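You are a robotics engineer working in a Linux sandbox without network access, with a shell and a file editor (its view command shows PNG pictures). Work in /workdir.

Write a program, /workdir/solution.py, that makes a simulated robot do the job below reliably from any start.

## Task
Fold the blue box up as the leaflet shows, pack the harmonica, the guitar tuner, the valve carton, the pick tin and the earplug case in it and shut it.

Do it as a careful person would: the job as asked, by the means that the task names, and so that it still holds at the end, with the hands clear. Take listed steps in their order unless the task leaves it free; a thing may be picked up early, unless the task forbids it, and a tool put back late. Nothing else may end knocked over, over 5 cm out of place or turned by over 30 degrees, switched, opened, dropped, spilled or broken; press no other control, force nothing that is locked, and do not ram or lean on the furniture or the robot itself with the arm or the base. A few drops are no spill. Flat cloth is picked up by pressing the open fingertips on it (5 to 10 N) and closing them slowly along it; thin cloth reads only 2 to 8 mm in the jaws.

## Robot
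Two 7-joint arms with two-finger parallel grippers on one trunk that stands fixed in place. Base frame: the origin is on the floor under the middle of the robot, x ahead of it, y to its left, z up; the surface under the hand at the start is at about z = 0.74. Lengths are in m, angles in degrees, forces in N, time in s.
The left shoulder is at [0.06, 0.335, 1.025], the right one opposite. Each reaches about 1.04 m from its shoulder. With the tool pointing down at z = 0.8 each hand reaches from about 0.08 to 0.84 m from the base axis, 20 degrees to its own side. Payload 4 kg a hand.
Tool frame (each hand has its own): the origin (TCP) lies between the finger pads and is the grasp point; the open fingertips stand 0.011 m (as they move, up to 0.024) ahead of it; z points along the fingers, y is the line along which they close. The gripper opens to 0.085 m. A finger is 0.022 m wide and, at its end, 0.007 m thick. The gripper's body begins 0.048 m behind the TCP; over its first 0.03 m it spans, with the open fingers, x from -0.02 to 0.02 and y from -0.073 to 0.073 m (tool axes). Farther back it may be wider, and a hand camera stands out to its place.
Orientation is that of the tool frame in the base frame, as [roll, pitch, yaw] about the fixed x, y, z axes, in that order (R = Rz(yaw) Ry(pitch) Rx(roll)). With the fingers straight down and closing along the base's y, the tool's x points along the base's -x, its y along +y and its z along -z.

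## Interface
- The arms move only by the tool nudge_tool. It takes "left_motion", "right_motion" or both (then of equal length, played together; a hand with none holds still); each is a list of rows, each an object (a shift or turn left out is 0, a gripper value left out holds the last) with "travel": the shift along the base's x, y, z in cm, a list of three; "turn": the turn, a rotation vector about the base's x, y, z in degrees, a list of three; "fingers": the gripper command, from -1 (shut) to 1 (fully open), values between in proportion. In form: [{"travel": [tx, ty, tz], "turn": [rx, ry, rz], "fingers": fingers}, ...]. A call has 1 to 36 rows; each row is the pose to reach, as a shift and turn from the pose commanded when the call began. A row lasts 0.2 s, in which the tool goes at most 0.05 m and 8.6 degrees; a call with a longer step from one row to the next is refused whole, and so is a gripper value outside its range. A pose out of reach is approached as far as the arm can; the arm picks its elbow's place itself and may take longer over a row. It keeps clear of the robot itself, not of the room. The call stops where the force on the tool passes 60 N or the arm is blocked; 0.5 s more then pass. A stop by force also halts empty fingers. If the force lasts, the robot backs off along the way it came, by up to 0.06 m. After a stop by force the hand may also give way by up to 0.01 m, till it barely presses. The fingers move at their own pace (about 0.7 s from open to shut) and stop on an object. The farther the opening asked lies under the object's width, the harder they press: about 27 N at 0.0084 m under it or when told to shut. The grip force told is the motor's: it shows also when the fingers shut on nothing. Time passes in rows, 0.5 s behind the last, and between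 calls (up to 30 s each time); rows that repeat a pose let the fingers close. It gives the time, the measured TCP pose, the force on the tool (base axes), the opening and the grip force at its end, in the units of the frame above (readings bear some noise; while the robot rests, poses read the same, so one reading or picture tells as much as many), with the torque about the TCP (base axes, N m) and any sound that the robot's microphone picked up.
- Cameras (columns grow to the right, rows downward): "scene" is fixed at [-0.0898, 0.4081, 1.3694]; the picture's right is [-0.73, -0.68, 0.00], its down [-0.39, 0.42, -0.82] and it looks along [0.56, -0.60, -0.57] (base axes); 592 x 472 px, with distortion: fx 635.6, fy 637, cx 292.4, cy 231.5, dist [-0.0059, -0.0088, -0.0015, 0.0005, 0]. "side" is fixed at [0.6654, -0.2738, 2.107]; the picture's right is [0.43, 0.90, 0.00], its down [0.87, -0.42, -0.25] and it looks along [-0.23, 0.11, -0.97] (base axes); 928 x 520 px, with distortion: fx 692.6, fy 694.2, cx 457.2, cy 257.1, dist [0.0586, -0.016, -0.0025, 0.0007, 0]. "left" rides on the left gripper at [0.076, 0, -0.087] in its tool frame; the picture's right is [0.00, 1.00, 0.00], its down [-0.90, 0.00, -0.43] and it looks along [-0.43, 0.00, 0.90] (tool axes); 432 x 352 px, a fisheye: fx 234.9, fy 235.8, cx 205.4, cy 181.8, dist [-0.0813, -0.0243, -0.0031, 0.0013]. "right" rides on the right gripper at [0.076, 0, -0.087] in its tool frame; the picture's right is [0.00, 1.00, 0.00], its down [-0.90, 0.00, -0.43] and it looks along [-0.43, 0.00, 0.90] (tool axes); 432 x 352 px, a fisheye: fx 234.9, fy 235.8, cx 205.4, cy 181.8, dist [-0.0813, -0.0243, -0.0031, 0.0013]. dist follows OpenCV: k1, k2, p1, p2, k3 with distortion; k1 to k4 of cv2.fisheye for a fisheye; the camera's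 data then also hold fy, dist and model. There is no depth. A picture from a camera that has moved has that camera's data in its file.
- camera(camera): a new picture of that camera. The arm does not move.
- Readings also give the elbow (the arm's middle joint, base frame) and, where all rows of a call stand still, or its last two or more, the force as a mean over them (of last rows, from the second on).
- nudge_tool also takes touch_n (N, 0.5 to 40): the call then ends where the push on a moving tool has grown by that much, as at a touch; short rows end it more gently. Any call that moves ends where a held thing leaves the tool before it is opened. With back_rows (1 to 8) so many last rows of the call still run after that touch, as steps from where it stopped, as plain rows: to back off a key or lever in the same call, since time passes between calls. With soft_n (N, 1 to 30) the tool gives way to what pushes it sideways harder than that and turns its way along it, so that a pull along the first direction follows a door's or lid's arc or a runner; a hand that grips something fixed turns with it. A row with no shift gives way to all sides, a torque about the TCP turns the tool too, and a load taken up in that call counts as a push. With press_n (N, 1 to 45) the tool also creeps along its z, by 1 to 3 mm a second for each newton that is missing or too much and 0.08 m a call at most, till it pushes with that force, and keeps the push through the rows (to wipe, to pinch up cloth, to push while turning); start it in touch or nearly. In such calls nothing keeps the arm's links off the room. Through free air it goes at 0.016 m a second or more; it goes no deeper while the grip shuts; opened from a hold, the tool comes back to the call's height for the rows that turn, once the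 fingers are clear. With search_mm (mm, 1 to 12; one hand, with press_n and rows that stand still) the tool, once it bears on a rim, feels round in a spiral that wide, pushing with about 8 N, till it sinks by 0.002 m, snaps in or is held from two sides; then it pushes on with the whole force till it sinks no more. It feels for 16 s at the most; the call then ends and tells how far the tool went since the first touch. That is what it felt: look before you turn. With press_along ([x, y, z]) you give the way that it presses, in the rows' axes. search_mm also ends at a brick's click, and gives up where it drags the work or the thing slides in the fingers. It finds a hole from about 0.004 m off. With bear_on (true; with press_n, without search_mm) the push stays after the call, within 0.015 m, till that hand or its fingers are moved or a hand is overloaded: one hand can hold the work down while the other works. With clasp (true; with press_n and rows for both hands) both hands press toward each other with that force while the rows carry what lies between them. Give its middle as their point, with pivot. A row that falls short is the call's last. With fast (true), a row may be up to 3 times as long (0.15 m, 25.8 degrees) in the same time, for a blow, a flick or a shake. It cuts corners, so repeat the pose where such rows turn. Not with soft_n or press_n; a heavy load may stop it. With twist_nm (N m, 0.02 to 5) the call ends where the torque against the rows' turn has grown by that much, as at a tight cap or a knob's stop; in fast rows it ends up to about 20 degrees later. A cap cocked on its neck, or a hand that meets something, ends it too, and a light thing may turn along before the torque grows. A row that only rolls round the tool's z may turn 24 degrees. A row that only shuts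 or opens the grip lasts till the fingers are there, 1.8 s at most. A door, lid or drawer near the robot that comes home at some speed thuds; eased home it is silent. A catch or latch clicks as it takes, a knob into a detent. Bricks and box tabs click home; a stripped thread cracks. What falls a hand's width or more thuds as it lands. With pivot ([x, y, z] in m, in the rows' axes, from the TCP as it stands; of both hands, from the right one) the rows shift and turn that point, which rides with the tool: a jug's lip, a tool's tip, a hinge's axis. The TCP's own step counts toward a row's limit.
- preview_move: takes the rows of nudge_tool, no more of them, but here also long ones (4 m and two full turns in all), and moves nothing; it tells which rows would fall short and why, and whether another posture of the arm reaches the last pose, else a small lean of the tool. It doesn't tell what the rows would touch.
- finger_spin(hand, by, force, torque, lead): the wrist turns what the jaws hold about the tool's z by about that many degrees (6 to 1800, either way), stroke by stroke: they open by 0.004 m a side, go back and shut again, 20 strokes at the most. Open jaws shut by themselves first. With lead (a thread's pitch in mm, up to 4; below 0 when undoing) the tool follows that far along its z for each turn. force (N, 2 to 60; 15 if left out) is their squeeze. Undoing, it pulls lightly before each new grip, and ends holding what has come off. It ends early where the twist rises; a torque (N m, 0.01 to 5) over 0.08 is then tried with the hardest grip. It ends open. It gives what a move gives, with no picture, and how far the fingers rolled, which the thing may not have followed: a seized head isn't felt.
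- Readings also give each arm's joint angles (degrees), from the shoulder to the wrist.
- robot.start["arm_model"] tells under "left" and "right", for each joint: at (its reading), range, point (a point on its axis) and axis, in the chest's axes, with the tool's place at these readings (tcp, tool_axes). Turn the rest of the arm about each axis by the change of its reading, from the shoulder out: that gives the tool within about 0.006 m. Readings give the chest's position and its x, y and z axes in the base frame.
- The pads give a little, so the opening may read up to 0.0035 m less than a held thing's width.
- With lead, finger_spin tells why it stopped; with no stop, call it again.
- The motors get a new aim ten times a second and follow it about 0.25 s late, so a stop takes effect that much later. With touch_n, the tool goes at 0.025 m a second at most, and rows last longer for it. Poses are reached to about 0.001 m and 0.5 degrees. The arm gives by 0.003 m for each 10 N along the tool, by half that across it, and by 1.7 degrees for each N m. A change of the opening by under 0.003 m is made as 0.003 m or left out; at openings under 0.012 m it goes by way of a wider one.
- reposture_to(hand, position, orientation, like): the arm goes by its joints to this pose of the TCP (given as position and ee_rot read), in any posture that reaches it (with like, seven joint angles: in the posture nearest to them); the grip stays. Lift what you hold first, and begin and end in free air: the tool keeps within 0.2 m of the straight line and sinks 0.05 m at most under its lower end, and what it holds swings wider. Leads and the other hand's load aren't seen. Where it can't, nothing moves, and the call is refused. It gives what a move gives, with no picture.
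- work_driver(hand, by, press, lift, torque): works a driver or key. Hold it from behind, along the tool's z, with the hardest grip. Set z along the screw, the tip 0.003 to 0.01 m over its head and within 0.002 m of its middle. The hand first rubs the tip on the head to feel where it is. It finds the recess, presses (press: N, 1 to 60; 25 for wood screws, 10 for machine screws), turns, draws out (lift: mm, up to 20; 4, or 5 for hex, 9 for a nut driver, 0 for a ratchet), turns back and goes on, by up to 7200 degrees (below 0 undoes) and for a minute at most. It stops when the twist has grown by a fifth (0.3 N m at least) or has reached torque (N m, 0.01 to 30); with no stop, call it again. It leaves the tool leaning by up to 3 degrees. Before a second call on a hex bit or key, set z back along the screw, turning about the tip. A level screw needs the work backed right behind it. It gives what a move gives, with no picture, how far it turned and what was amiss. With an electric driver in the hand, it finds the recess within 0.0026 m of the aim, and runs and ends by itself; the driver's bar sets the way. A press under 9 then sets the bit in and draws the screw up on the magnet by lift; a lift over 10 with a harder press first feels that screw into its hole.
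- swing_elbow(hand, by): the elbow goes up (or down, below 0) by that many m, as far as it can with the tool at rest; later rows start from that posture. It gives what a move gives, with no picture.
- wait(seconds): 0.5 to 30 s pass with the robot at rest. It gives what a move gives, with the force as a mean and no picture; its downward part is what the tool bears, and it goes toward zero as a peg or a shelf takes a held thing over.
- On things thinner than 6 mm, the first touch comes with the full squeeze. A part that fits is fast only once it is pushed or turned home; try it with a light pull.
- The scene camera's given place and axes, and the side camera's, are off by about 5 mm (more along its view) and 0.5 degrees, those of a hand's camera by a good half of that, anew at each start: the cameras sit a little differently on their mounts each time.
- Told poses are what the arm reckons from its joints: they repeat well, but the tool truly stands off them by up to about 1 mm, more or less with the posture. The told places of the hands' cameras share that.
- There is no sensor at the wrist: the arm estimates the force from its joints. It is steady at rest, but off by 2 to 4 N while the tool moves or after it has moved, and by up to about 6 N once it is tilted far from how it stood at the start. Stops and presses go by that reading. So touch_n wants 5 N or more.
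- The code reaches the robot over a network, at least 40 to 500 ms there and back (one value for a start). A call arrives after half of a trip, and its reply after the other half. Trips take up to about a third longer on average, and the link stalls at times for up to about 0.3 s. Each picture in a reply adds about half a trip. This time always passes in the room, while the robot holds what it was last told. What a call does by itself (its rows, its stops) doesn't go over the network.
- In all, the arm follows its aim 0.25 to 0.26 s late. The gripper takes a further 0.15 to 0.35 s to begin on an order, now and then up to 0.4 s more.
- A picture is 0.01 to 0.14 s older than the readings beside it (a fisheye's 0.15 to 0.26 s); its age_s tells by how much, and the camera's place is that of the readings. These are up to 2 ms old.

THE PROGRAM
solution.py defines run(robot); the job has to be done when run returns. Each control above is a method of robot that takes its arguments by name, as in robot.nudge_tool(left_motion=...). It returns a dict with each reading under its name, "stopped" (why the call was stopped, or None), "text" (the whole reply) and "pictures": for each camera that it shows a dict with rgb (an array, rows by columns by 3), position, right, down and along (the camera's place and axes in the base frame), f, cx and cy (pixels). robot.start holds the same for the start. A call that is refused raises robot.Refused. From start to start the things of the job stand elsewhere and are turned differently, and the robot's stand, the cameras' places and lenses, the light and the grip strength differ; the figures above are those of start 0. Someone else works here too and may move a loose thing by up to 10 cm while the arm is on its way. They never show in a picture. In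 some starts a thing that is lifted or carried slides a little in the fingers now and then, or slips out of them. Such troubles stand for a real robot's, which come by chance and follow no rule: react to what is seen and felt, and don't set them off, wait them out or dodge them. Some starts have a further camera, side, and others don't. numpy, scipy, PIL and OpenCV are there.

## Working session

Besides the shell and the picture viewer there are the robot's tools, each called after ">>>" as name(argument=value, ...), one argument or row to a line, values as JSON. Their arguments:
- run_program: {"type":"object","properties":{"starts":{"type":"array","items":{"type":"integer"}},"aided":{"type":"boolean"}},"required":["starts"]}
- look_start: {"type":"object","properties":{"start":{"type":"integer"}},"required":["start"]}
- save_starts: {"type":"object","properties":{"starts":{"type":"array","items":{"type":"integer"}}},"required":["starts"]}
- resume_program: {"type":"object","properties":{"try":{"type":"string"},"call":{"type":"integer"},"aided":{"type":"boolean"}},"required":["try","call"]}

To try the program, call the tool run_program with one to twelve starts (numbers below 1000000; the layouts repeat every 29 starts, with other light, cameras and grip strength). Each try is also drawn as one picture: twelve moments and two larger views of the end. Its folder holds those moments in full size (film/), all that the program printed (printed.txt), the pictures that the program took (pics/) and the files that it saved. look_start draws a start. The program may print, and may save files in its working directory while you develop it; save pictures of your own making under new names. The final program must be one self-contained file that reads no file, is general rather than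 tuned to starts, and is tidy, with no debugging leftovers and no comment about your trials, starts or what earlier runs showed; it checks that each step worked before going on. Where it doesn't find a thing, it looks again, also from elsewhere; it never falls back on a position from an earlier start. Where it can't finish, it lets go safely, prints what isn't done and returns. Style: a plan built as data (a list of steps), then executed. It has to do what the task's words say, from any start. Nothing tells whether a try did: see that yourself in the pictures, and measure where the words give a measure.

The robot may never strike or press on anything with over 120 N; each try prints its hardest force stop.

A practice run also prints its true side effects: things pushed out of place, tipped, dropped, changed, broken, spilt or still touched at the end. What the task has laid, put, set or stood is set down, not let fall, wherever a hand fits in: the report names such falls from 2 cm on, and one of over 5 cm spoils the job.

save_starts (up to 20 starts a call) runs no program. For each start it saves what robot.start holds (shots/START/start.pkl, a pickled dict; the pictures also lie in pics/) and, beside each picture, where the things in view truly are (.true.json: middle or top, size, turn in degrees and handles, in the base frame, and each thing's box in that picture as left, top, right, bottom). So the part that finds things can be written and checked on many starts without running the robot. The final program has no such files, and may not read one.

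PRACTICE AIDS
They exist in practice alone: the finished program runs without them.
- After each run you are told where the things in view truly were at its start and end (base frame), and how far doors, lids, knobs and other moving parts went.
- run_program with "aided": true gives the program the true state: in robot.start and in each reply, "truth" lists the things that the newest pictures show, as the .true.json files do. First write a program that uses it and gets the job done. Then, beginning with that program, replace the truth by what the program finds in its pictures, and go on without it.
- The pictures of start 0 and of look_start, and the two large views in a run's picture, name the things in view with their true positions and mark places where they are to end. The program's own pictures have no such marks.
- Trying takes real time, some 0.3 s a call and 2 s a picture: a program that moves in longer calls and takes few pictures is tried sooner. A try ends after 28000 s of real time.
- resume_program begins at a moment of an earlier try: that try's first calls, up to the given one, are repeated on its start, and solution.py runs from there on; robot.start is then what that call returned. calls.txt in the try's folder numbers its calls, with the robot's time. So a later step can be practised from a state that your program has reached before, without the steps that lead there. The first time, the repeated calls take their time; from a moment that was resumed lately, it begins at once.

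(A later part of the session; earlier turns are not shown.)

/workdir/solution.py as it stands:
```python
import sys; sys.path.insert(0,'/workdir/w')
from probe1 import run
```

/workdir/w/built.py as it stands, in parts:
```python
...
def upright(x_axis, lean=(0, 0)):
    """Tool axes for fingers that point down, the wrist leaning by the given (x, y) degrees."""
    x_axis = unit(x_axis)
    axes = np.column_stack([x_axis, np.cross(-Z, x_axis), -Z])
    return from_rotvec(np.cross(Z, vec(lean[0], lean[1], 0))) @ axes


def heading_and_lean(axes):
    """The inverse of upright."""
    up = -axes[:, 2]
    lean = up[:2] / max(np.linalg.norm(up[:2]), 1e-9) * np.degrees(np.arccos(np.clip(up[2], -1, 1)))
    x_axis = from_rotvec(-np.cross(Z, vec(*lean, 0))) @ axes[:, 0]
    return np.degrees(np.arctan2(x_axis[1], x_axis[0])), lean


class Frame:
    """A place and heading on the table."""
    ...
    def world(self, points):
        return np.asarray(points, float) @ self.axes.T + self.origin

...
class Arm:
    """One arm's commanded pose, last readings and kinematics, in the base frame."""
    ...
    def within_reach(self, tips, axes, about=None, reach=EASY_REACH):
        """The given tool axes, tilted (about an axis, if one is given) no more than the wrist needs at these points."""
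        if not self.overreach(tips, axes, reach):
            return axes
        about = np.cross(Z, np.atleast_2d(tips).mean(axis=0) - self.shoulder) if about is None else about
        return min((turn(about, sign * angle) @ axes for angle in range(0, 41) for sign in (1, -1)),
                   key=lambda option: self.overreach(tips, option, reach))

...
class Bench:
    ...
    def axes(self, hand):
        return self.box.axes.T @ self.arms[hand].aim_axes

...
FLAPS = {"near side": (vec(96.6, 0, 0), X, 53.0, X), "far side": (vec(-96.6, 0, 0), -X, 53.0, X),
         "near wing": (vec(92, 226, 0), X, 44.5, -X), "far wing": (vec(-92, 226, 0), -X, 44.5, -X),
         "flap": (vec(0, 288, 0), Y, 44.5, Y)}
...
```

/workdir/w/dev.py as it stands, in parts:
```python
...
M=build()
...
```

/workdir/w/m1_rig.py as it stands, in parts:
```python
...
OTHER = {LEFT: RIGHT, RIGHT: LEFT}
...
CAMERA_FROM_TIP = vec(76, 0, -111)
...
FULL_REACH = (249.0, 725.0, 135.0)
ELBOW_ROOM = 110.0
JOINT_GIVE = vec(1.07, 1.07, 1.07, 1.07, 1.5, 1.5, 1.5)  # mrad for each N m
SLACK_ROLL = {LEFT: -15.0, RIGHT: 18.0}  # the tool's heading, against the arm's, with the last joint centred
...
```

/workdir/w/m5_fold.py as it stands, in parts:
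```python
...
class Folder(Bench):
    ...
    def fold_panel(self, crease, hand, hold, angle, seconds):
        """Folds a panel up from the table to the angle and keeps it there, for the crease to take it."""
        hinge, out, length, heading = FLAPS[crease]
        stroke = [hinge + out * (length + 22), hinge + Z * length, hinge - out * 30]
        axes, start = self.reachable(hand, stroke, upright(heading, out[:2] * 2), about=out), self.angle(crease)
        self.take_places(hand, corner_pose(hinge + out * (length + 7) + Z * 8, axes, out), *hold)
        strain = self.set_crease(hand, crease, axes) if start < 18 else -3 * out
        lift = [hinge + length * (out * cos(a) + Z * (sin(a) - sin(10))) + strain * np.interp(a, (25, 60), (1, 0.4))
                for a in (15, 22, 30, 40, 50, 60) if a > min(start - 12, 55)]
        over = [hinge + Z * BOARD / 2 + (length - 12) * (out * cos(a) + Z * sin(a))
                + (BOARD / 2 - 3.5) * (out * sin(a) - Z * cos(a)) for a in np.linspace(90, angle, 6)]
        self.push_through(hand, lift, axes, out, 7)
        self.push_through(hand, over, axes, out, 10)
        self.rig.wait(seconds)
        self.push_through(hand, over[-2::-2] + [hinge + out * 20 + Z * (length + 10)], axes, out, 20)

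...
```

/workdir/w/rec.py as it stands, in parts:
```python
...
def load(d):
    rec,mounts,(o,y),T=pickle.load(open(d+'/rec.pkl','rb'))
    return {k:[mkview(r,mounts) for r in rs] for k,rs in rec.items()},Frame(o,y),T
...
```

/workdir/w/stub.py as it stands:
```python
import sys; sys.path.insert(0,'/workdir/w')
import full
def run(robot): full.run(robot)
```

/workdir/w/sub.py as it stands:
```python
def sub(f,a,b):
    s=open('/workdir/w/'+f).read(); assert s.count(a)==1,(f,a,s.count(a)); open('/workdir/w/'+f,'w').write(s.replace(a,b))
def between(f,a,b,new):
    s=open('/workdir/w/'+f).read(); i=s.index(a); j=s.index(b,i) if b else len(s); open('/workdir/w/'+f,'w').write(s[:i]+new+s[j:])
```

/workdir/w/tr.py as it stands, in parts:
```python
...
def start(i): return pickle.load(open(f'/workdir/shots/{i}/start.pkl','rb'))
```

>>> resume_program(
  try="063_start55",
  call=36,
  aided=true,
)

```text
start 55: the program ran to its end; ended at 74 s after 25 calls; force stops 0; side effects: none; picture: runs/064_start55/film.png
truly, at the start (base frame, m): blue box middle [0.381, -0.305, 0.741], turned -171.0 degrees; harmonica middle [0.321, 0.132, 0.749], turned -74.0 degrees; blue box inside top [0.381, -0.307, 0.743], turned -171.0 degrees; guitar tuner middle [0.528, 0.109, 0.748], turned -165.0 degrees; valve carton middle [0.343, -0.004, 0.752], turned 127.0 degrees; pick tin middle [0.487, 0.008, 0.749], turned 79.0 degrees; earplug case middle [0.431, 0.124, 0.749], turned -39.0 degrees; blue box left side middle [0.503, -0.286, 0.741], turned to 0.0 degrees (shut 90.0, open 0.0); blue box left front ear middle [0.486, -0.18, 0.741], turned to -0.0 degrees (shut 90.0, open 0.0); box leaflet middle [0.708, -0.335, 0.873], turned -94.0 degrees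; blue box front wall middle [0.364, -0.198, 0.741], turned to -0.0 degrees (shut 90.0, open 0.0); blue box left back ear middle [0.519, -0.392, 0.741], turned to 0.0 degrees (shut 90.0, open 0.0); blue box wall top middle [0.36, -0.169, 0.741], turned to -0.0 degrees (shut 90.0, open 0.0); blue box back wall middle [0.398, -0.412, 0.741], turned to -0.0 degrees (shut 90.0, open 0.0); blue box inner wall middle [0.355, -0.14, 0.741], turned to -0.0 degrees (shut 90.0, open 0.0); blue box right side middle [0.259, -0.324, 0.741], turned to 0.0 degrees (shut 90.0, open 0.0)
truly, at the end (base frame, m): blue box middle [0.381, -0.305, 0.741], turned -171.0 degrees; harmonica middle [0.321, 0.132, 0.749], turned -74.0 degrees; blue box inside top [0.381, -0.307, 0.743], turned -171.0 degrees; guitar tuner middle [0.528, 0.109, 0.748], turned -165.0 degrees; valve carton middle [0.343, -0.004, 0.752], turned 127.0 degrees; pick tin middle [0.487, 0.008, 0.749], turned 79.0 degrees; earplug case middle [0.431, 0.124, 0.749], turned -39.0 degrees; blue box back wall middle [0.398, -0.412, 0.741], turned to -0.0 degrees (shut 90.0, open 0.0); blue box left side middle [0.503, -0.286, 0.741], turned to 0.0 degrees (shut 90.0, open 0.0); blue box left back ear middle [0.519, -0.392, 0.741], turned to 0.0 degrees (shut 90.0, open 0.0); blue box front wall middle [0.364, -0.198, 0.741], turned to -0.0 degrees (shut 90.0, open 0.0); blue box right side middle [0.259, -0.324, 0.741], turned to 0.0 degrees (shut 90.0, open 0.0); blue box right back ear middle [0.276, -0.43, 0.741], turned to 0.0 degrees (shut 90.0, open 0.0); blue box lid middle [0.414, -0.514, 0.741], turned to 0.0 degrees (shut 90.0, open 0.0); blue box left front ear middle [0.486, -0.18, 0.741], turned to -0.0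 degrees (shut 90.0, open 0.0); blue box wall top middle [0.36, -0.169, 0.741], turned to -0.0 degrees (shut 90.0, open 0.0)
truly, parts that move: blue box left side turns from 90 (shut) to 0 (open) degrees: 0 at the start, 0 to 0 on the way, 0 at the end; blue box left front ear turns from 90 (shut) to 0 (open) degrees: -0 at the start, -0 to -0 on the way, -0 at the end; blue box front wall turns from 90 (shut) to 0 (open) degrees: -0 at the start, -0 to -0 on the way, -0 at the end; blue box left back ear turns from 90 (shut) to 0 (open) degrees: 0 at the start, 0 to 0 on the way, 0 at the end; blue box wall top turns from 90 (shut) to 0 (open) degrees: -0 at the start, -0 to -0 on the way, -0 at the end; blue box back wall turns from 90 (shut) to 0 (open) degrees: -0 at the start, -0 to -0 on the way, -0 at the end; blue box inner wall turns from 90 (shut) to 0 (open) degrees: -0 at the start, -0 to -0 on the way, -0 at the end; blue box right side turns from 90 (shut) to 0 (open) degrees: 0 at the start, 0 to 0 on the way, 0 at the end
.3512], [0.3968, -0.3311, 0.3444], [0.4763, -0.2614, 0.3392], [0.4764, -0.2613, 0.1717]]
R [ 301.9 -525.9 1308. ] [-37.9  48.2 -29.9 107.4   3.1  46.3  20.1] L [ 27.9  20.5 -26.7 106.6  -5.4  33.  -56.5] [ 191.   267.9 1420. ]
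+X 2 0 29 left hand would fall short: row 24, 25, 26, 27, 28, 29 (row 24: the arm would meet the other arm; short by 0.015 m and 9.0 degrees; no clear posture reaches the last pose from here; it does with the tool turned by [-12.0, 9.0, 0.0] degrees about the base axes)
+X 2 10 28 left hand would fall short: row 24, 25, 26, 27, 28 (row 24: the arm would meet the other arm; short by 0.013 m and 8.0 degrees; no clear posture reaches the last pose from here; it does with the tool turned by [-12.0, 9.0, -2.0] degrees about the base axes)
+X 2 20 28 left hand would fall short: row 24, 25, 26, 27, 28 (row 24: the arm would meet the other arm; short by 0.013 m and 8.0 degrees; no clear posture reaches the last pose from here; it does with the tool turned by [-12.0, 8.0, -4.0] degrees about the base axes)
+X 2 27 28 left hand would fall short: row 24, 25, 26, 27, 28 (row 24: the arm would meet the other arm; short by 0.011 m and 7.0 degrees; no clear posture reaches the last pose from here; it does with the tool turned by [-15.0, -2.0, 0.0] degrees about the base axes)
+X 2 32 28 left hand would fall short: row 24, 25, 26, 27, 28 (row 24: the arm would meet the other arm; short by 0.007 m and 5.0 degrees; no clear posture reaches the last pose from here; it does with the tool turned by [-15.0, -3.0, 0.0] degrees about the base axes)
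+X 2 38 28 left hand would fall short: row 25 (row 25: the arm would meet the other arm; short by 0.012 m and 349.0 degrees; another posture of the arm reaches the last pose)
+X -8 0 28 left hand would fall short: row 25, 26 (row 25: the arm would meet the robot's body; short by 0.002 m and 57.0 degrees; another posture of the arm reaches the last pose)
+X -8 10 28 every row is in reach
+X -8 20 28 every row is in reach
+X -8 27 28 every row is in reach
+X -8 32 28 every row is in reach
+X -8 38 28 every row is in reach
-X 2 0 13 every row is in reach
-X 2 10 12 every row is in reach
-X 2 20 12 every row is in reach
-X 2 27 12 every row is in reach
-X 2 32 12 every row is in reach
-X 2 38 12 every row is in reach
-X -8 0 12 every row is in reach
-X -8 10 12 every row is in reach
-X -8 20 12 every row is in reach
-X -8 27 12 every row is in reach
-X -8 32 12 every row is in reach
-X -8 38 12 every row is in reach
```

```bash
cd /workdir/w && cat > t31.py <<'E'
from dev import *
import json,glob,re
rows={}
for f in sorted(glob.glob('/workdir/shots/*/start.pkl')):
    n=int(f.split('/')[-2]); st=pickle.load(open(f,'rb'))
    b=None
    for g in glob.glob(os.path.dirname(f)+'/**/*.true.json',recursive=True):
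        d=json.load(open(g)); d=d if isinstance(d,list) else d.get('things',d)
        for t in d:
            if t['name']=='blue box': b=t
    if not b: continue
    F=M.Frame((b['centre'][0]*1000,b['centre'][1]*1000,740),b['yaw']); a=M.Arm('left',st)
    hinge,out,length,heading=M.FLAPS['near side']
    stroke=F.world([hinge+out*(length+22),hinge+M.Z*length,hinge-out*30])
    ax=a.within_reach(stroke,F.axes@M.upright(heading,out[:2]*2),F.axes@out)
    sh=a.shoulder*(1,-1,1)
    cam=stroke[0]+ax@M.CAMERA_FROM_TIP
    rows[n%29]=(n,F.origin[:2].round(),round(F.yaw%360),M.heading_and_lean(F.axes.T@ax)[1].round(),round(np.linalg.norm((cam-sh)[:2])),round(np.linalg.norm((F.world(hinge+out*(length+76))-sh)[:2])),sh.round(),(stroke[0]-ax[:,2]*333).round())
for k,v in sorted(rows.items(),key=lambda kv:kv[1][5]): print(k,*v)
E
python t31.py; grep "^##" ../runs/058_start113/log.txt | head -8 | cut -c1-100;  grep -l . ../runs/*_start{14,43,72,101}/log.txt
```

```text
26 26 [ 381. -305.] 189 [  2. -27.] 75 97 [  61. -335. 1025.] [ 176. -184. 1037.]
2 2 [ 366. -240.] 181 [  2. -10.] 123 122 [  59. -335. 1025.] [ 182. -185. 1068.]
14 14 [ 398. -215.] 205 [  2. -20.] 107 137 [  59. -335. 1025.] [ 184. -189. 1053.]
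22 22 [ 453. -257.] 175 [2. 0.] 175 196 [  59. -335. 1025.] [ 270. -241. 1073.]
15 15 [ 429. -157.] 193 [2. 0.] 175 198 [  57. -335. 1025.] [ 250. -198. 1073.]
1 1 [ 434. -176.] 184 [2. 0.] 187 206 [  61. -335. 1025.] [ 251. -189. 1073.]
27 27 [ 391. -111.] 192 [ 2. -0.] 191 208 [  62. -335. 1025.] [ 212. -149. 1073.]
11 11 [ 478. -213.] 188 [ 2. -0.] 192 217 [  57. -335. 1025.] [ 297. -238. 1073.]
20 20 [ 378. -122.] 184 [2. 0.] 207 218 [  61. -335. 1025.] [ 195. -135. 1073.]
21 21 [ 458. -254.] 163 [ 2. -0.] 221 235 [  60. -335. 1025.] [ 283. -200. 1073.]
13 13 [ 442. -162.] 171 [ 2. -0.] 241 253 [  64. -326. 1025.] [ 261. -133. 1073.]
23 23 [ 452. -159.] 175 [2. 0.] 242 256 [  62. -335. 1025.] [ 269. -143. 1073.]
12 12 [ 462. -189.] 168 [2. 0.] 250 263 [  63. -334. 1025.] [ 283. -151. 1073.]
16 16 [ 452. -141.] 175 [2. 0.] 257 270 [  62. -335. 1025.] [ 269. -125. 1073.]
6 6 [417. -85.] 183 [ 2. -0.] 260 273 [  58. -335. 1025.] [ 234.  -95. 1073.]
25 25 [ 556. -241.] 195 [ 2. -5.] 254 281 [  59. -335. 1025.] [ 372. -260. 1072.]
24 24 [ 558. -347.] 166 [  2. -22.] 278 282 [  61. -335. 1025.] [ 410. -182. 1049.]
0 0 [ 476. -194.] 161 [2. 0.] 286 296 [  60. -335. 1025.] [ 303. -134. 1073.]
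9 9 [ 423. -178.] 154 [2. 0.] 297 299 [  64. -334. 1025.] [ 258.  -98. 1073.]
19 19 [ 561. -227.] 177 [2. 0.] 279 302 [  59. -335. 1025.] [ 378. -217. 1073.]
28 28 [481. -95.] 182 [ 2. -0.] 288 305 [  56. -334. 1025.] [ 298. -101. 1073.]
17 17 [ 524. -175.] 172 [2. 0.] 292 310 [  57. -334. 1025.] [ 343. -150. 1073.]
4 4 [ 447. -155.] 160 [2. 0.] 307 312 [  58. -335. 1025.] [ 275.  -92. 1073.]
7 7 [ 510. -109.] 179 [2. 0.] 302 319 [  63. -334. 1025.] [ 327. -106. 1073.]
5 5 [ 450. -140.] 160 [2. 0.] 321 326 [  57. -335. 1025.] [ 278.  -77. 1073.]
8 8 [446. -95.] 169 [2. 0.] 321 328 [  56. -334. 1025.] [ 266.  -60. 1073.]
18 18 [ 597. -159.] 186 [2. 0.] 325 349 [  59. -335. 1025.] [ 415. -178. 1073.]
10 10 [567. -96.] 180 [ 2. -0.] 352 371 [  57. -334. 1025.] [ 384.  -96. 1073.]
3 3 [ 610. -157.] 175 [2. 0.] 362 383 [  57. -334. 1025.] [ 427. -141. 1073.]
## box(381,-304,189) err(-0.1,-0.8,-0.1) out 0.06 0.05
## box(383,-303,188) err(0.1,-1.0,-0.2) out 0.07 0.07 ns86/85
## box(391,-241,180) err(0.1,-1.0,0.2) out 0.07 0.07 ns85/85
## box(391,-241,180) err(-0.1,-1.0,0.3) out 0.07 0.07 ns85/85 fs-1/0
## box(391,-241,180) err(0.1,-1.0,0.3) out 0.07 0.07 ns85/85 fs-1/0
## box(391,-241,180) err(0.2,-0.9,0.2) out 0.06 0.07 ns85/85 fs-1/0
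../runs/048_start14/log.txt
../runs/056_start14/log.txt
../runs/058_start101/log.txtgrep: ../runs/*_start43/log.txt: No such file or directory
grep: ../runs/*_start72/log.txt: No such file or directory
```

```bash
cd /workdir/w && sed -n 29,110p ../runs/058_start113/log.txt | cut -c1-200; grep -c . ../runs/058_start{89,101}/log.txt; grep -h "!!" ../runs/058_start{89,101}/log.txt; for r in ../runs/063_*; do echo $r $(grep -c "!!" $r/log.txt) $(grep -c LEAFLET $r/log.txt) $(grep -c "^## box" $r/log.txt); done; grep "!!" ../runs/063_start{30,42,44,46,50,51,54,57,74,76,77}/log.txt
```

```text
-- 1 fold up the near side
37  R[-24.7  33.9  14. ] F[-1  0  0] box[0.2 0.8]0 
38  L[168.4  -0.4  10.2] F[0 0 0] box[0.2 0.8]0 
39  R[-25.1  35.1   3.7] F[-2  1 34] box[0.2 0.8]0 
40  L[167.9  -0.3   6. ] F[0 0 0] box[0.2 0.8]0 
41  L[160.6  -0.5   2.1] F[16 -1  9] box[0.2 0.8]0 
42  L[149.1  -2.3  30.9] F[12 -3  3] box[-1.9  0.1]-1 rs=34
43  L[166.5  -2.8  30.9] F[ 1 -1  0] box[-1.9  0.1]-1 rs=11
44  L[167.5  -0.3   5.8] F[ 0 -1  1] box[-1.9  0.1]-1 rs=11
45  L[157.2  -0.8   2. ] F[ 6 -1  9] box[-1.9  0.1]-1 rs=11
46  L[133.8  -1.   37.9] F[ 4  0 -2] box[-1.9  0.1]-1 rs=59
47  L[74.5  1.6 29.7] F[ 4 -4 10] box[-1.9  0.1]-1 rbe=-8 rfe=-8 rs=139
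48  box[-1.9  0.1]-1 rbe=-18 rfe=-18 rs=143
49  L[127.3  -0.9  65.5] F[ 0  0 -1] box[-1.9  0.1]-1 rbe=-7 rfe=-7 rs=85
50  L[  16.2 -199.7  194.9] F[0 1 0] box[-1.9  0.1]-1 rbe=-7 rs=85 left hand out of reach, approached as far as the arm can: row 25 (row 25: the arm would meet the robot's body;
51  L[  15.6 -200.3  194.8] F[ 0  0 -1] box[-1.9  0.1]-1 rbe=-7 rs=85 left hand out of reach, approached as far as the arm can: row 2 (row 2: the arm would meet the robot's body; s
52  L[  15.4 -200.   195.2] F[0 0 0] box[-1.9  0.1]-1 rbe=-7 rs=85 left hand out of reach, approached as far as the arm can: row 2 (row 2: the arm would meet the robot's body; s
53  R[ 10.   70.  220.8] F[-1  0 -1] box[-1.9  0.1]-1 rbe=-7 rfe=-7 rs=85
54  box[-1.9  0.1]-1 rbe=-7 rfe=-7 rs=85
56  box[-1.9  0.1]-1 rbe=-7 rfe=-7 rs=85
## box(383,-303,188) err(0.1,-1.0,-0.2) out 0.07 0.07 ns86/85
== 1: call 57 t=148 wall=191 rbe=-7 rfe=-7 rs=85
-- 2 make room for the far side
58  R[96.7 -1.3 24. ] F[-1  1  1] w43.6 box[0. 1.]-0 rbe=-7 rfe=-7 rs=85
59  R[96.4 -1.2 22.2] F[0 1 0] w2.8 box[0. 1.]-0 rbe=-7 rfe=-7 rs=90
60  R[ 78.7 -75.   24.8] F[-1  1 -1] w2.8 box[-15.8 -59.3]-8/tilt1 rbe=-7 rfe=-7 rs=90
61  R[96.4 -0.2 24.1] F[-1  0  0] w24.0 box[-0.  2.]0 rbe=-7 rfe=-7 rs=85
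62  L[  10.4 -209.7  199.8] F[0 0 0] box[-0.  2.]0 rbe=-7 rfe=-7 rs=85
63  R[  9.6  69.9 219.9] F[ 0  0 -2] box[-0.  2.]0 rbe=-7 rfe=-7 rs=85
64  box[-0.  2.]0 rbe=-7 rfe=-7 rs=85
66  box[-0.  2.]0 rbe=-7 rfe=-7 rs=85
## box(391,-241,180) err(0.1,-1.0,0.2) out 0.07 0.07 ns85/85
== 2: call 67 t=170 wall=215 rbe=-7 rfe=-7 rs=85
-- 3 fold up the far side
68  R[-167.4   -0.1    7.9] F[-1 -1  0] box[0.1 0.7]-0 
69  L[ 24.4 -48.6 117.5] F[0 0 0] box[0.1 0.7]-0 rfe=-7 rs=85 left hand out of reach, approached as far as the arm can: row 7 (row 7: joint 7 at its end (1 is at the should
!! Failed: the left hand was stopped: out of reach
70  L[  10.  -210.2  201.3] F[ 0  0 -1] box[0.1 0.7]-0 
71  R[ 10.2  69.4 219.8] F[-1  1  0] box[0.1 0.7]-0 rbe=-7 rfe=-7 rs=85
72  box[0.1 0.7]-0 rbe=-7 rfe=-7 rs=85
74  box[0.1 0.7]-0 rbe=-7 rfe=-7 rs=85
## box(391,-241,180) err(-0.1,-1.0,0.3) out 0.07 0.07 ns85/85 fs-1/0
fold up the far side: the far side stands at -1 degrees
76  R[-167.7   -0.6    7.9] F[-2 -1  1] box[0.2 0.7]-0 
77  L[ 25.  -43.4 114.7] F[ 0  0 -1] box[0.2 0.7]-0 rfe=-7 rs=85 left hand out of reach, approached as far as the arm can: row 7 (row 7: joint 7 at its end (1 is at the should
!! Failed: the left hand was stopped: out of reach
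78  L[   9.6 -210.3  200.6] F[ 1 -1 -1] box[0.2 0.7]-0 
79  R[ 10.   70.  220.4] F[-1  1 -1] box[0.2 0.7]-0 rbe=-7 rfe=-7 rs=85
80  box[0.2 0.7]-0 rbe=-7 rfe=-7 rs=85
82  box[0.2 0.7]-0 rbe=-7 rfe=-7 rs=85
## box(391,-241,180) err(0.1,-1.0,0.3) out 0.07 0.07 ns85/85 fs-1/0
fold up the far side: the far side stands at -1 degrees
84  R[-167.6   -0.7    8.7] F[-1 -1  0] box[0.1 0.7]-0 
85  L[ 23.6 -46.4 116.1] F[ 0  0 -1] box[0.1 0.7]-0 rfe=-7 rs=85 left hand out of reach, approached as far as the arm can: row 7 (row 7: joint 7 at its end (1 is at the should
!! Failed: the left hand was stopped: out of reach
86  L[  10.4 -210.2  200.1] F[1 0 1] box[0.1 0.7]-0 
87  R[ 10.3  70.3 220.6] F[-1  1 -1] box[0.1 0.7]-0 rbe=-7 rfe=-7 rs=85
88  box[0.1 0.7]-0 rbe=-7 rfe=-7 rs=85
90  box[0.1 0.7]-0 rbe=-7 rfe=-7 rs=85
## box(391,-241,180) err(0.2,-0.9,0.2) out 0.06 0.07 ns85/85 fs-1/0
fold up the far side: the far side stands at -1 degrees
== 3: call 91 t=233 wall=285 rbe=-7 rfe=-7 rs=85
../runs/058_start89/log.txt:543
../runs/058_start101/log.txt:541
../runs/063_start30 0 0 29
../runs/063_start42 0 0 29
../runs/063_start44 0 0 29
../runs/063_start46 0 0 29
../runs/063_start50 0 0 29
../runs/063_start51 1 0 31
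../runs/063_start54 0 0 31
../runs/063_start55 4 0 5
../runs/063_start57 0 0 29
../runs/063_start74 0 0 29
../runs/063_start76 0 0 31
../runs/063_start77 0 0 30
../runs/063_start51/log.txt:!! Failed: the left hand was stopped: stopped in row 2 (left hand): the held thing left the tool; the commanded pose is now the measured one
```

```bash
cd /workdir/w && python - <<'E'
from sub import *
sub('m5_fold.py','''        hinge, out, length, heading = FLAPS[crease]
        stroke =''','''        hinge, out, length, heading = FLAPS[crease]
        camera = self.box.world(hinge + out * length + heading * CAMERA_FROM_TIP[0])
        if np.linalg.norm((camera - self.arms[OTHER[hand]].shoulder)[:2]) < SHOULDER_ROOM:
            heading = -heading
        stroke =''')
sub('m1_rig.py','''ELBOW_ROOM = 110.0
''','''ELBOW_ROOM = 110.0  # from the wall
SHOULDER_ROOM = 165.0  # from the other hand's camera
''')
E
cp stub.py ../solution.py; python -c "import dev"
```

```text
(no output)
```

>>> run_program(
  starts=[84,43,31,37,33,78],
  aided=true,
)

```text
start 84: the program ran to its end; ended at 1279 s after 551 calls; force stops 0; side effects: none; picture: runs/065_start84/film.png
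truly, at the start (base frame, m): blue box middle [0.381, -0.305, 0.741], turned -171.0 degrees; harmonica middle [0.321, 0.132, 0.749], turned -74.0 degrees; blue box inside top [0.381, -0.307, 0.743], turned -171.0 degrees; guitar tuner middle [0.528, 0.109, 0.748], turned -165.0 degrees; valve carton middle [0.343, -0.004, 0.752], turned 127.0 degrees; pick tin middle [0.487, 0.008, 0.749], turned 79.0 degrees; earplug case middle [0.431, 0.124, 0.749], turned -39.0 degrees; blue box left back ear middle [0.519, -0.393, 0.741], turned to 0.0 degrees (shut 90.0, open 0.0); box leaflet middle [0.708, -0.335, 0.873], turned -94.0 degrees; blue box left side middle [0.503, -0.286, 0.741], turned to 0.0 degrees (shut 90.0, open 0.0); blue box back wall middle [0.398, -0.412, 0.741], turned to -0.0 degrees (shut 90.0, open 0.0); blue box left lid wing middle [0.525, -0.5, 0.741], turned to 0.0 degrees (shut 90.0, open 0.0); blue box lid middle [0.414, -0.514, 0.741], turned to 0.0 degrees (shut 90.0, open 0.0); orange t-shirt middle [0.615, 0.344, 0.778], its own corners (two of the hem, then the upper outer ends) [[0.603, 0.325, 0.745], [0.612, 0.377, 0.746], [0.586, 0.433, 0.745], [0.676, 0.295, 0.745]], the middle of its top edge [0.608, 0.37, 0.813], 18% lying open; blue box left front ear middle [0.486, -0.18, 0.741], turned to -0.0 degrees (shut 90.0, open 0.0); blue box front wall middle [0.364, -0.198, 0.741], turned to -0.0 degrees (shut 90.0, open 0.0)
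truly, at the end (base frame, m): blue box middle [0.457, -0.176, 0.741], turned -178.0 degrees; harmonica middle [0.456, -0.225, 0.752], turned 1.0 degrees; blue box inside top [0.457, -0.177, 0.743], turned -178.0 degrees; guitar tuner middle [0.481, -0.155, 0.751], turned 91.0 degrees; valve carton middle [0.434, -0.159, 0.755], turned 91.0 degrees; pick tin middle [0.394, -0.174, 0.752], turned 91.0 degrees; earplug case middle [0.519, -0.172, 0.752], turned 91.0 degrees; blue box wall top middle [0.455, -0.097, 0.794], turned to 90.9 degrees (shut 90.0, open 0.0); blue box front wall middle [0.455, -0.094, 0.768], turned to 89.5 degrees (shut 90.0, open 0.0); blue box inner wall middle [0.455, -0.1, 0.768], turned to 89.5 degrees (shut 90.0, open 0.0); blue box lid flap middle [0.455, -0.105, 0.768], turned to 84.4 degrees (shut 90.0, open 0.0); blue box lid middle [0.457, -0.183, 0.792], turned to 94.0 degrees (shut 90.0, open 0.0); blue box right front ear middle [0.387, -0.099, 0.768], turned to 89.6 degrees (shut 90.0, open 0.0); blue box left front ear middle [0.522, -0.095, 0.768], turned to 89.6 degrees (shut 90.0, open 0.0); blue box back wall middle [0.459, -0.258, 0.768], turned to 87.8 degrees (shut 90.0, open 0.0); blue box right back ear middle [0.391, -0.256, 0.768], turned to 89.5 degrees (shut 90.0, open 0.0)
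truly, parts that move: blue box left back ear turns from 90 (shut) to 0 (open) degrees: 0 at the start, -27.9 to 148.3 on the way, 89.5 at the end; blue box left side turns from 90 (shut) to 0 (open) degrees: 0 at the start, 0 to 146.7 on the way, 89.7 at the end; blue box back wall turns from 90 (shut) to 0 (open) degrees: -0 at the start, -1.3 to 90.3 on the way, 87.8 at the end; blue box left lid wing turns from 90 (shut) to 0 (open) degrees: 0 at the start, 0 to 163.5 on the way, 97.4 at the end; blue box lid turns from 90 (shut) to 0 (open) degrees: 0 at the start, -0.2 to 94 on the way, 94 at the end; blue box left front ear turns from 90 (shut) to 0 (open) degrees: -0 at the start, -27.9 to 145.3 on the way, 89.6 at the end; blue box front wall turns from 90 (shut) to 0 (open) degrees: -0 at the start, -0.1 to 90.5 on the way, 89.5 at the end; blue box right back ear turns from 90 (shut) to 0 (open) degrees: 0 at the start, -21.7 to 147.6 on the way, 89.5 at the end
done t=1278 wall=1237

start 43: the program ran to its end; ended at 1228 s after 520 calls; force stops 0; side effects: none; picture: runs/065_start43/film.png
truly, at the start (base frame, m): blue box middle [0.398, -0.215, 0.741], turned -155.0 degrees; harmonica middle [0.313, 0.054, 0.749], turned 176.0 degrees; blue box inside top [0.399, -0.217, 0.743], turned -155.0 degrees; guitar tuner middle [0.578, 0.119, 0.748], turned -63.0 degrees; valve carton middle [0.429, 0.05, 0.752], turned 146.0 degrees; pick tin middle [0.517, 0.024, 0.749], turned 87.0 degrees; earplug case middle [0.384, 0.274, 0.749], turned -109.0 degrees; orange t-shirt middle [0.615, 0.395, 0.778], its own corners (two of the hem, then the upper outer ends) [[0.603, 0.376, 0.745], [0.612, 0.427, 0.746], [0.585, 0.483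, 0.745], [0.676, 0.345, 0.745]], the middle of its top edge [0.608, 0.42, 0.813], 18% lying open; card tray middle [0.615, 0.405, 0.762], turned -90.0 degrees; blue box left side middle [0.51, -0.163, 0.741], turned to 0.0 degrees (shut 90.0, open 0.0); blue box front wall middle [0.352, -0.117, 0.741], turned to -0.0 degrees (shut 90.0, open 0.0); blue box left front ear middle [0.464, -0.066, 0.741], turned to -0.0 degrees (shut 90.0, open 0.0); blue box wall top middle [0.34, -0.09, 0.741], turned to -0.0 degrees (shut 90.0, open 0.0); folded orange t-shirt middle [0.363, 0.44, 0.771], turned -89.0 degrees; blue box inner wall middle [0.327, -0.063, 0.741], turned to -0.0 degrees (shut 90.0, open 0.0); blue box back wall middle [0.444, -0.313, 0.741], turned to -0.0 degrees (shut 90.0, open 0.0)
truly, at the end (base frame, m): blue box middle [0.427, -0.163, 0.741], turned -174.0 degrees; harmonica middle [0.433, -0.213, 0.752], turned -174.0 degrees; blue box inside top [0.427, -0.165, 0.743], turned -174.0 degrees; guitar tuner middle [0.451, -0.145, 0.751], turned -85.0 degrees; valve carton middle [0.404, -0.148, 0.755], turned 96.0 degrees; pick tin middle [0.366, -0.168, 0.752], turned 95.0 degrees; blue box wall top middle [0.419, -0.085, 0.795], turned to 90.3 degrees (shut 90.0, open 0.0); blue box front wall middle [0.418, -0.082, 0.768], turned to 89.5 degrees (shut 90.0, open 0.0); blue box inner wall middle [0.419, -0.088, 0.768], turned to 90.1 degrees (shut 90.0, open 0.0); blue box lid middle [0.428, -0.17, 0.793], turned to 93.4 degrees (shut 90.0, open 0.0); blue box lid flap middle [0.42, -0.093, 0.77], turned to 85.1 degrees (shut 90.0, open 0.0); blue box right front ear middle [0.352, -0.092, 0.768], turned to 89.6 degrees (shut 90.0, open 0.0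); blue box left front ear middle [0.486, -0.078, 0.768], turned to 89.6 degrees (shut 90.0, open 0.0); blue box back wall middle [0.436, -0.245, 0.768], turned to 87.7 degrees (shut 90.0, open 0.0); blue box right back ear middle [0.369, -0.248, 0.768], turned to 89.5 degrees (shut 90.0, open 0.0); blue box left back ear middle [0.502, -0.234, 0.768], turned to 89.5 degrees (shut 90.0, open 0.0)
truly, parts that move: blue box left side turns from 90 (shut) to 0 (open) degrees: 0 at the start, 0 to 146.7 on the way, 89.6 at the end; blue box front wall turns from 90 (shut) to 0 (open) degrees: -0 at the start, -0.1 to 90.5 on the way, 89.5 at the end; blue box left front ear turns from 90 (shut) to 0 (open) degrees: -0 at the start, -27.9 to 147.3 on the way, 89.6 at the end; blue box wall top turns from 90 (shut) to 0 (open) degrees: -0 at the start, -0 to 95 on the way, 90.3 at the end; blue box inner wall turns from 90 (shut) to 0 (open) degrees: -0 at the start, -0 to 154.4 on the way, 90.1 at the end; blue box back wall turns from 90 (shut) to 0 (open) degrees: -0 at the start, -0.4 to 90.3 on the way, 87.7 at the end; blue box left back ear turns from 90 (shut) to 0 (open) degrees: 0 at the start, -27.9 to 147.9 on the way, 89.5 at the end; blue box right side turns from 90 (shut) to 0 (open) degrees: 0 at the start, 0 to 144.4 on the way, 89.6 at the end
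done t=1228 wall=1239

start 31: the program ran to its end; ended at 1166 s after 510 calls; force stops 0; side effects: none; picture: runs/065_start31/film.png
truly, at the start (base frame, m): blue box middle [0.366, -0.24, 0.741], turned -179.0 degrees; harmonica middle [0.328, 0.112, 0.749], turned 65.0 degrees; blue box inside top [0.366, -0.242, 0.743], turned -179.0 degrees; guitar tuner middle [0.623, 0.138, 0.748], turned 108.0 degrees; valve carton middle [0.494, 0.063, 0.752], turned -23.0 degrees; pick tin middle [0.389, 0.008, 0.749], turned 167.0 degrees; earplug case middle [0.436, 0.181, 0.749], turned 136.0 degrees; blue box left side middle [0.49, -0.239, 0.741], turned to 0.0 degrees (shut 90.0, open 0.0); blue box left front ear middle [0.488, -0.131, 0.741], turned to -0.0 degrees (shut 90.0, open 0.0); blue box left back ear middle [0.491, -0.346, 0.741], turned to 0.0 degrees (shut 90.0, open 0.0); blue box front wall middle [0.365, -0.132, 0.741], turned to -0.0 degrees (shut 90.0, open 0.0); blue box wall top middle [0.364, -0.102, 0.741], turned to -0.0 degrees (shut 90.0, open 0.0); blue box back wall middle [0.368, -0.349, 0.741], turned to -0.0 degrees (shut 90.0, open 0.0); blue box inner wall middle [0.364, -0.073, 0.741], turned to -0.0 degrees (shut 90.0, open 0.0); box leaflet middle [0.788, -0.244, 0.873], turned -83.0 degrees; blue box left lid wing middle [0.482, -0.453, 0.741], turned to 0.0 degrees (shut 90.0, open 0.0)
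truly, at the end (base frame, m): blue box middle [0.47, -0.173, 0.741], turned -178.0 degrees; harmonica middle [0.469, -0.223, 0.752], turned -178.0 degrees; blue box inside top [0.47, -0.174, 0.743], turned -178.0 degrees; guitar tuner middle [0.493, -0.155, 0.751], turned 91.0 degrees; valve carton middle [0.446, -0.157, 0.755], turned -88.0 degrees; pick tin middle [0.407, -0.173, 0.752], turned -89.0 degrees; earplug case middle [0.531, -0.169, 0.752], turned 92.0 degrees; blue box wall top middle [0.467, -0.094, 0.795], turned to 90.0 degrees (shut 90.0, open 0.0); blue box front wall middle [0.467, -0.091, 0.768], turned to 89.5 degrees (shut 90.0, open 0.0); blue box inner wall middle [0.467, -0.097, 0.768], turned to 90.5 degrees (shut 90.0, open 0.0); blue box lid flap middle [0.467, -0.102, 0.771], turned to 85.6 degrees (shut 90.0, open 0.0); blue box lid middle [0.47, -0.18, 0.794], turned to 92.8 degrees (shut 90.0, open 0.0); blue box right front ear middle [0.4, -0.097, 0.768], turned to 89.6 degrees (shut 90.0, open 0.0); blue box left front ear middle [0.534, -0.092, 0.768], turned to 89.6 degrees (shut 90.0, open 0.0); blue box back wall middle [0.473, -0.255, 0.768], turned to 87.7 degrees (shut 90.0, open 0.0); blue box right back ear middle [0.405, -0.254, 0.768], turned to 89.5 degrees (shut 90.0, open 0.0)
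truly, parts that move: blue box left side turns from 90 (shut) to 0 (open) degrees: 0 at the start, 0 to 145.7 on the way, 89.6 at the end; blue box left front ear turns from 90 (shut) to 0 (open) degrees: -0 at the start, -26.4 to 146.5 on the way, 89.6 at the end; blue box left back ear turns from 90 (shut) to 0 (open) degrees: 0 at the start, -26.4 to 145.9 on the way, 89.5 at the end; blue box front wall turns from 90 (shut) to 0 (open) degrees: -0 at the start, -0.1 to 90.6 on the way, 89.5 at the end; blue box wall top turns from 90 (shut) to 0 (open) degrees: -0 at the start, -0 to 95 on the way, 90 at the end; blue box back wall turns from 90 (shut) to 0 (open) degrees: -0 at the start, -0.3 to 90.5 on the way, 87.7 at the end; blue box inner wall turns from 90 (shut) to 0 (open) degrees: -0 at the start, -0 to 154.4 on the way, 90.5 at the end; blue box left lid wing turns from 90 (shut) to 0 (open) degrees: 0 at the start, -0.1 to 162.8 on the way, 97 at the end
done t=1165 wall=1184

start 37: the program ran to its end; ended at 1295 s after 546 calls; force stops 0; side effects: none; picture: runs/065_start37/film.png
truly, at the start (base frame, m): blue box middle [0.446, -0.095, 0.741], turned 169.0 degrees; harmonica middle [0.327, 0.153, 0.749], turned -54.0 degrees; blue box inside top [0.446, -0.097, 0.743], turned 169.0 degrees; guitar tuner middle [0.558, 0.131, 0.748], turned -160.0 degrees; valve carton middle [0.397, 0.346, 0.752], turned -73.0 degrees; pick tin middle [0.507, 0.278, 0.749], turned -93.0 degrees; earplug case middle [0.414, 0.251, 0.749], turned 3.0 degrees; blue box front wall middle [0.467, 0.011, 0.741], turned to -0.0 degrees (shut 90.0, open 0.0); blue box wall top middle [0.473, 0.04, 0.741], turned to -0.0 degrees (shut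 90.0, open 0.0); blue box inner wall middle [0.478, 0.069, 0.741], turned to -0.0 degrees (shut 90.0, open 0.0); blue box left side middle [0.567, -0.119, 0.741], turned to 0.0 degrees (shut 90.0, open 0.0); blue box right side middle [0.325, -0.072, 0.741], turned to 0.0 degrees (shut 90.0, open 0.0); blue box left front ear middle [0.587, -0.014, 0.741], turned to -0.0 degrees (shut 90.0, open 0.0); blue box right front ear middle [0.346, 0.034, 0.741], turned to -0.0 degrees (shut 90.0, open 0.0); blue box back wall middle [0.425, -0.202, 0.741], turned to -0.0 degrees (shut 90.0, open 0.0); blue box left back ear middle [0.546, -0.225, 0.741], turned to 0.0 degrees (shut 90.0, open 0.0)
truly, at the end (base frame, m): blue box middle [0.475, -0.124, 0.741], turned -176.0 degrees; harmonica middle [0.476, -0.175, 0.752], turned 4.0 degrees; guitar tuner middle [0.498, -0.108, 0.751], turned 93.0 degrees; valve carton middle [0.45, -0.111, 0.755], turned -86.0 degrees; pick tin middle [0.414, -0.126, 0.752], turned -86.0 degrees; earplug case middle [0.535, -0.119, 0.752], turned 94.0 degrees; blue box wall top middle [0.47, -0.046, 0.795], turned to 89.8 degrees (shut 90.0, open 0.0); blue box front wall middle [0.47, -0.042, 0.768], turned to 89.5 degrees (shut 90.0, open 0.0); blue box inner wall middle [0.47, -0.049, 0.768], turned to 90.6 degrees (shut 90.0, open 0.0); blue box lid flap middle [0.471, -0.053, 0.771], turned to 85.5 degrees (shut 90.0, open 0.0); blue box lid middle [0.475, -0.131, 0.794], turned to 92.9 degrees (shut 90.0, open 0.0); blue box right front ear middle [0.403, -0.05, 0.768], turned to 89.6 degrees (shut 90.0, open 0.0); blue box left front ear middle [0.537, -0.042, 0.768], turned to 89.6 degrees (shut 90.0, open 0.0); blue box back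 wall middle [0.48, -0.206, 0.768], turned to 87.7 degrees (shut 90.0, open 0.0); blue box right back ear middle [0.413, -0.206, 0.768], turned to 89.5 degrees (shut 90.0, open 0.0); blue box left back ear middle [0.547, -0.198, 0.768], turned to 89.5 degrees (shut 90.0, open 0.0)
truly, parts that move: blue box front wall turns from 90 (shut) to 0 (open) degrees: -0 at the start, -0.1 to 90.5 on the way, 89.5 at the end; blue box wall top turns from 90 (shut) to 0 (open) degrees: -0 at the start, -0 to 95 on the way, 89.8 at the end; blue box inner wall turns from 90 (shut) to 0 (open) degrees: -0 at the start, -0 to 154.8 on the way, 90.6 at the end; blue box left side turns from 90 (shut) to 0 (open) degrees: 0 at the start, 0 to 146.7 on the way, 89.6 at the end; blue box right side turns from 90 (shut) to 0 (open) degrees: 0 at the start, 0 to 147.8 on the way, 89.7 at the end; blue box left front ear turns from 90 (shut) to 0 (open) degrees: -0 at the start, -27.9 to 144.8 on the way, 89.6 at the end; blue box right front ear turns from 90 (shut) to 0 (open) degrees: -0 at the start, -32.3 to 150.7 on the way, 89.6 at the end; blue box back wall turns from 90 (shut) to 0 (open) degrees: -0 at the start, -0.4 to 90.4 on the way, 87.7 at the end
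done t=1294 wall=1406

start 33: the program ran to its end; ended at 1179 s after 516 calls; force stops 0; side effects: none; picture: runs/065_start33/film.png
truly, at the start (base frame, m): blue box middle [0.447, -0.155, 0.741], turned 160.0 degrees; harmonica middle [0.464, 0.22, 0.749], turned -112.0 degrees; blue box inside top [0.447, -0.157, 0.743], turned 160.0 degrees; guitar tuner middle [0.713, 0.231, 0.748], turned -170.0 degrees; valve carton middle [0.425, 0.341, 0.752], turned 114.0 degrees; pick tin middle [0.356, 0.138, 0.749], turned 169.0 degrees; earplug case middle [0.643, 0.299, 0.749], turned -119.0 degrees; blue box left side middle [0.563, -0.197, 0.741], turned to 0.0 degrees (shut 90.0, open 0.0); blue box left front ear middle [0.599, -0.096, 0.741], turned to -0.0 degrees (shut 90.0, open 0.0); blue box front wall middle [0.484, -0.053, 0.741], turned to -0.0 degrees (shut 90.0, open 0.0); blue box left back ear middle [0.527, -0.298, 0.741], turned to 0.0 degrees (shut 90.0, open 0.0); blue box wall top middle [0.494, -0.025, 0.741], turned to -0.0 degrees (shut 90.0, open 0.0); blue box back wall middle [0.411, -0.257, 0.741], turned to -0.0 degrees (shut 90.0, open 0.0); blue box inner wall middle [0.504, 0.003, 0.741], turned to -0.0 degrees (shut 90.0, open 0.0); blue box right side middle [0.331, -0.113, 0.741], turned to 0.0 degrees (shut 90.0, open 0.0); box leaflet middle [0.779, -0.056, 0.873], turned -73.0 degrees
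truly, at the end (base frame, m): blue box middle [0.471, -0.127, 0.741], turned -176.0 degrees; harmonica middle [0.471, -0.179, 0.752], turned 4.0 degrees; blue box inside top [0.471, -0.129, 0.743], turned -176.0 degrees; guitar tuner middle [0.494, -0.11, 0.751], turned 94.0 degrees; valve carton middle [0.447, -0.113, 0.755], turned 94.0 degrees; pick tin middle [0.408, -0.132, 0.752], turned -85.0 degrees; earplug case middle [0.532, -0.123, 0.752], turned -86.0 degrees; blue box wall top middle [0.465, -0.049, 0.795], turned to 90.4 degrees (shut 90.0, open 0.0); blue box front wall middle [0.465, -0.045, 0.768], turned to 89.5 degrees (shut 90.0, open 0.0); blue box inner wall middle [0.465, -0.052, 0.768], turned to 90.1 degrees (shut 90.0, open 0.0); blue box lid flap middle [0.466, -0.056, 0.77], turned to 85.3 degrees (shut 90.0, open 0.0); blue box lid middle [0.471, -0.134, 0.793], turned to 93.1 degrees (shut 90.0, open 0.0); blue box right front ear middle [0.398, -0.053, 0.768], turned to 89.6 degrees (shut 90.0, open 0.0); blue box left front ear middle [0.532, -0.044, 0.768], turned to 89.6 degrees (shut 90.0, open 0.0); blue box back wall middle [0.477, -0.209, 0.768], turned to 87.7 degrees (shut 90.0, open 0.0); blue box right back ear middle [0.409, -0.21, 0.768], turned to 89.5 degrees (shut 90.0, open 0.0)
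truly, parts that move: blue box left side turns from 90 (shut) to 0 (open) degrees: 0 at the start, 0 to 145.4 on the way, 89.6 at the end; blue box left front ear turns from 90 (shut) to 0 (open) degrees: -0 at the start, -25.7 to 148.3 on the way, 89.6 at the end; blue box front wall turns from 90 (shut) to 0 (open) degrees: -0 at the start, -0.1 to 90.5 on the way, 89.5 at the end; blue box left back ear turns from 90 (shut) to 0 (open) degrees: 0 at the start, -25.7 to 145.6 on the way, 89.5 at the end; blue box wall top turns from 90 (shut) to 0 (open) degrees: -0 at the start, -0 to 95 on the way, 90.4 at the end; blue box back wall turns from 90 (shut) to 0 (open) degrees: -0 at the start, -0.8 to 90.5 on the way, 87.7 at the end; blue box inner wall turns from 90 (shut) to 0 (open) degrees: -0 at the start, -0 to 154.5 on the way, 90.1 at the end; blue box right side turns from 90 (shut) to 0 (open) degrees: 0 at the start, 0 to 149.8 on the way, 90.3 at the end
done t=1179 wall=1226

start 78: the program ran to its end; ended at 1416 s after 527 calls; force stops 0; side effects: none; picture: runs/065_start78/film.png
truly, at the start (base frame, m): blue box middle [0.378, -0.123, 0.741], turned -176.0 degrees; harmonica middle [0.367, 0.153, 0.749], turned 164.0 degrees; blue box inside top [0.378, -0.124, 0.743], turned -176.0 degrees; guitar tuner middle [0.503, 0.256, 0.748], turned 122.0 degrees; valve carton middle [0.512, 0.111, 0.752], turned 33.0 degrees; pick tin middle [0.296, 0.363, 0.749], turned 67.0 degrees; earplug case middle [0.305, 0.284, 0.749], turned -142.0 degrees; orange t-shirt middle [0.615, 0.494, 0.778], its own corners (two of the hem, then the upper outer ends) [[0.603, 0.475, 0.745], [0.612, 0.527, 0.746], [0.586, 0.583,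 0.745], [0.676, 0.445, 0.745]], the middle of its top edge [0.608, 0.52, 0.813], 18% lying open; blue box front wall middle [0.37, -0.014, 0.741], turned to -0.0 degrees (shut 90.0, open 0.0); blue box wall top middle [0.368, 0.015, 0.741], turned to -0.0 degrees (shut 90.0, open 0.0); folded orange t-shirt middle [0.363, 0.54, 0.771], turned -89.0 degrees; blue box inner wall middle [0.366, 0.045, 0.741], turned to -0.0 degrees (shut 90.0, open 0.0); card tray middle [0.615, 0.505, 0.762], turned -90.0 degrees; blue box left front ear middle [0.493, -0.007, 0.741], turned to -0.0 degrees (shut 90.0, open 0.0); blue box right front ear middle [0.248, -0.024, 0.741], turned to -0.0 degrees (shut 90.0, open 0.0); folded orange t-shirt middle [0.373, 0.544, 0.75], turned -91.0 degrees
truly, at the end (base frame, m): blue box middle [0.363, -0.148, 0.741], turned -164.0 degrees; harmonica middle [0.373, -0.197, 0.752], turned -164.0 degrees; blue box inside top [0.363, -0.15, 0.743], turned -164.0 degrees; guitar tuner middle [0.381, -0.123, 0.751], turned 106.0 degrees; valve carton middle [0.336, -0.138, 0.755], turned -74.0 degrees; pick tin middle [0.302, -0.163, 0.752], turned 106.0 degrees; earplug case middle [0.421, -0.129, 0.752], turned -75.0 degrees; blue box wall top middle [0.341, -0.073, 0.795], turned to 89.9 degrees (shut 90.0, open 0.0); blue box front wall middle [0.34, -0.069, 0.768], turned to 89.5 degrees (shut 90.0, open 0.0); blue box inner wall middle [0.342, -0.076, 0.768], turned to 90.6 degrees (shut 90.0, open 0.0); blue box lid flap middle [0.343, -0.08, 0.77], turned to 85.4 degrees (shut 90.0, open 0.0); blue box lid middle [0.365, -0.155, 0.793], turned to 93.1 degrees (shut 90.0, open 0.0); blue box right front ear middle [0.276, -0.091,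 0.768], turned to 89.6 degrees (shut 90.0, open 0.0); blue box left front ear middle [0.406, -0.054, 0.768], turned to 89.6 degrees (shut 90.0, open 0.0); blue box back wall middle [0.385, -0.228, 0.768], turned to 87.7 degrees (shut 90.0, open 0.0); blue box right back ear middle [0.319, -0.242, 0.768], turned to 89.5 degrees (shut 90.0, open 0.0)
truly, parts that move: blue box front wall turns from 90 (shut) to 0 (open) degrees: -0 at the start, -0.1 to 90.6 on the way, 89.5 at the end; blue box wall top turns from 90 (shut) to 0 (open) degrees: -0 at the start, -0 to 95 on the way, 89.9 at the end; blue box inner wall turns from 90 (shut) to 0 (open) degrees: -0 at the start, -0 to 154.5 on the way, 90.6 at the end; blue box left front ear turns from 90 (shut) to 0 (open) degrees: -0 at the start, -28.3 to 147.4 on the way, 89.6 at the end; blue box right front ear turns from 90 (shut) to 0 (open) degrees: -0 at the start, -30.8 to 148.5 on the way, 89.6 at the end; blue box left side turns from 90 (shut) to 0 (open) degrees: 0 at the start, 0 to 146.9 on the way, 89.6 at the end; blue box right side turns from 90 (shut) to 0 (open) degrees: 0 at the start, 0 to 147.5 on the way, 89.6 at the end; blue box back wall turns from 90 (shut) to 0 (open) degrees: -0 at the start, -0.5 to 90.5 on the way, 87.7 at the end
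done t=1415 wall=1354
```

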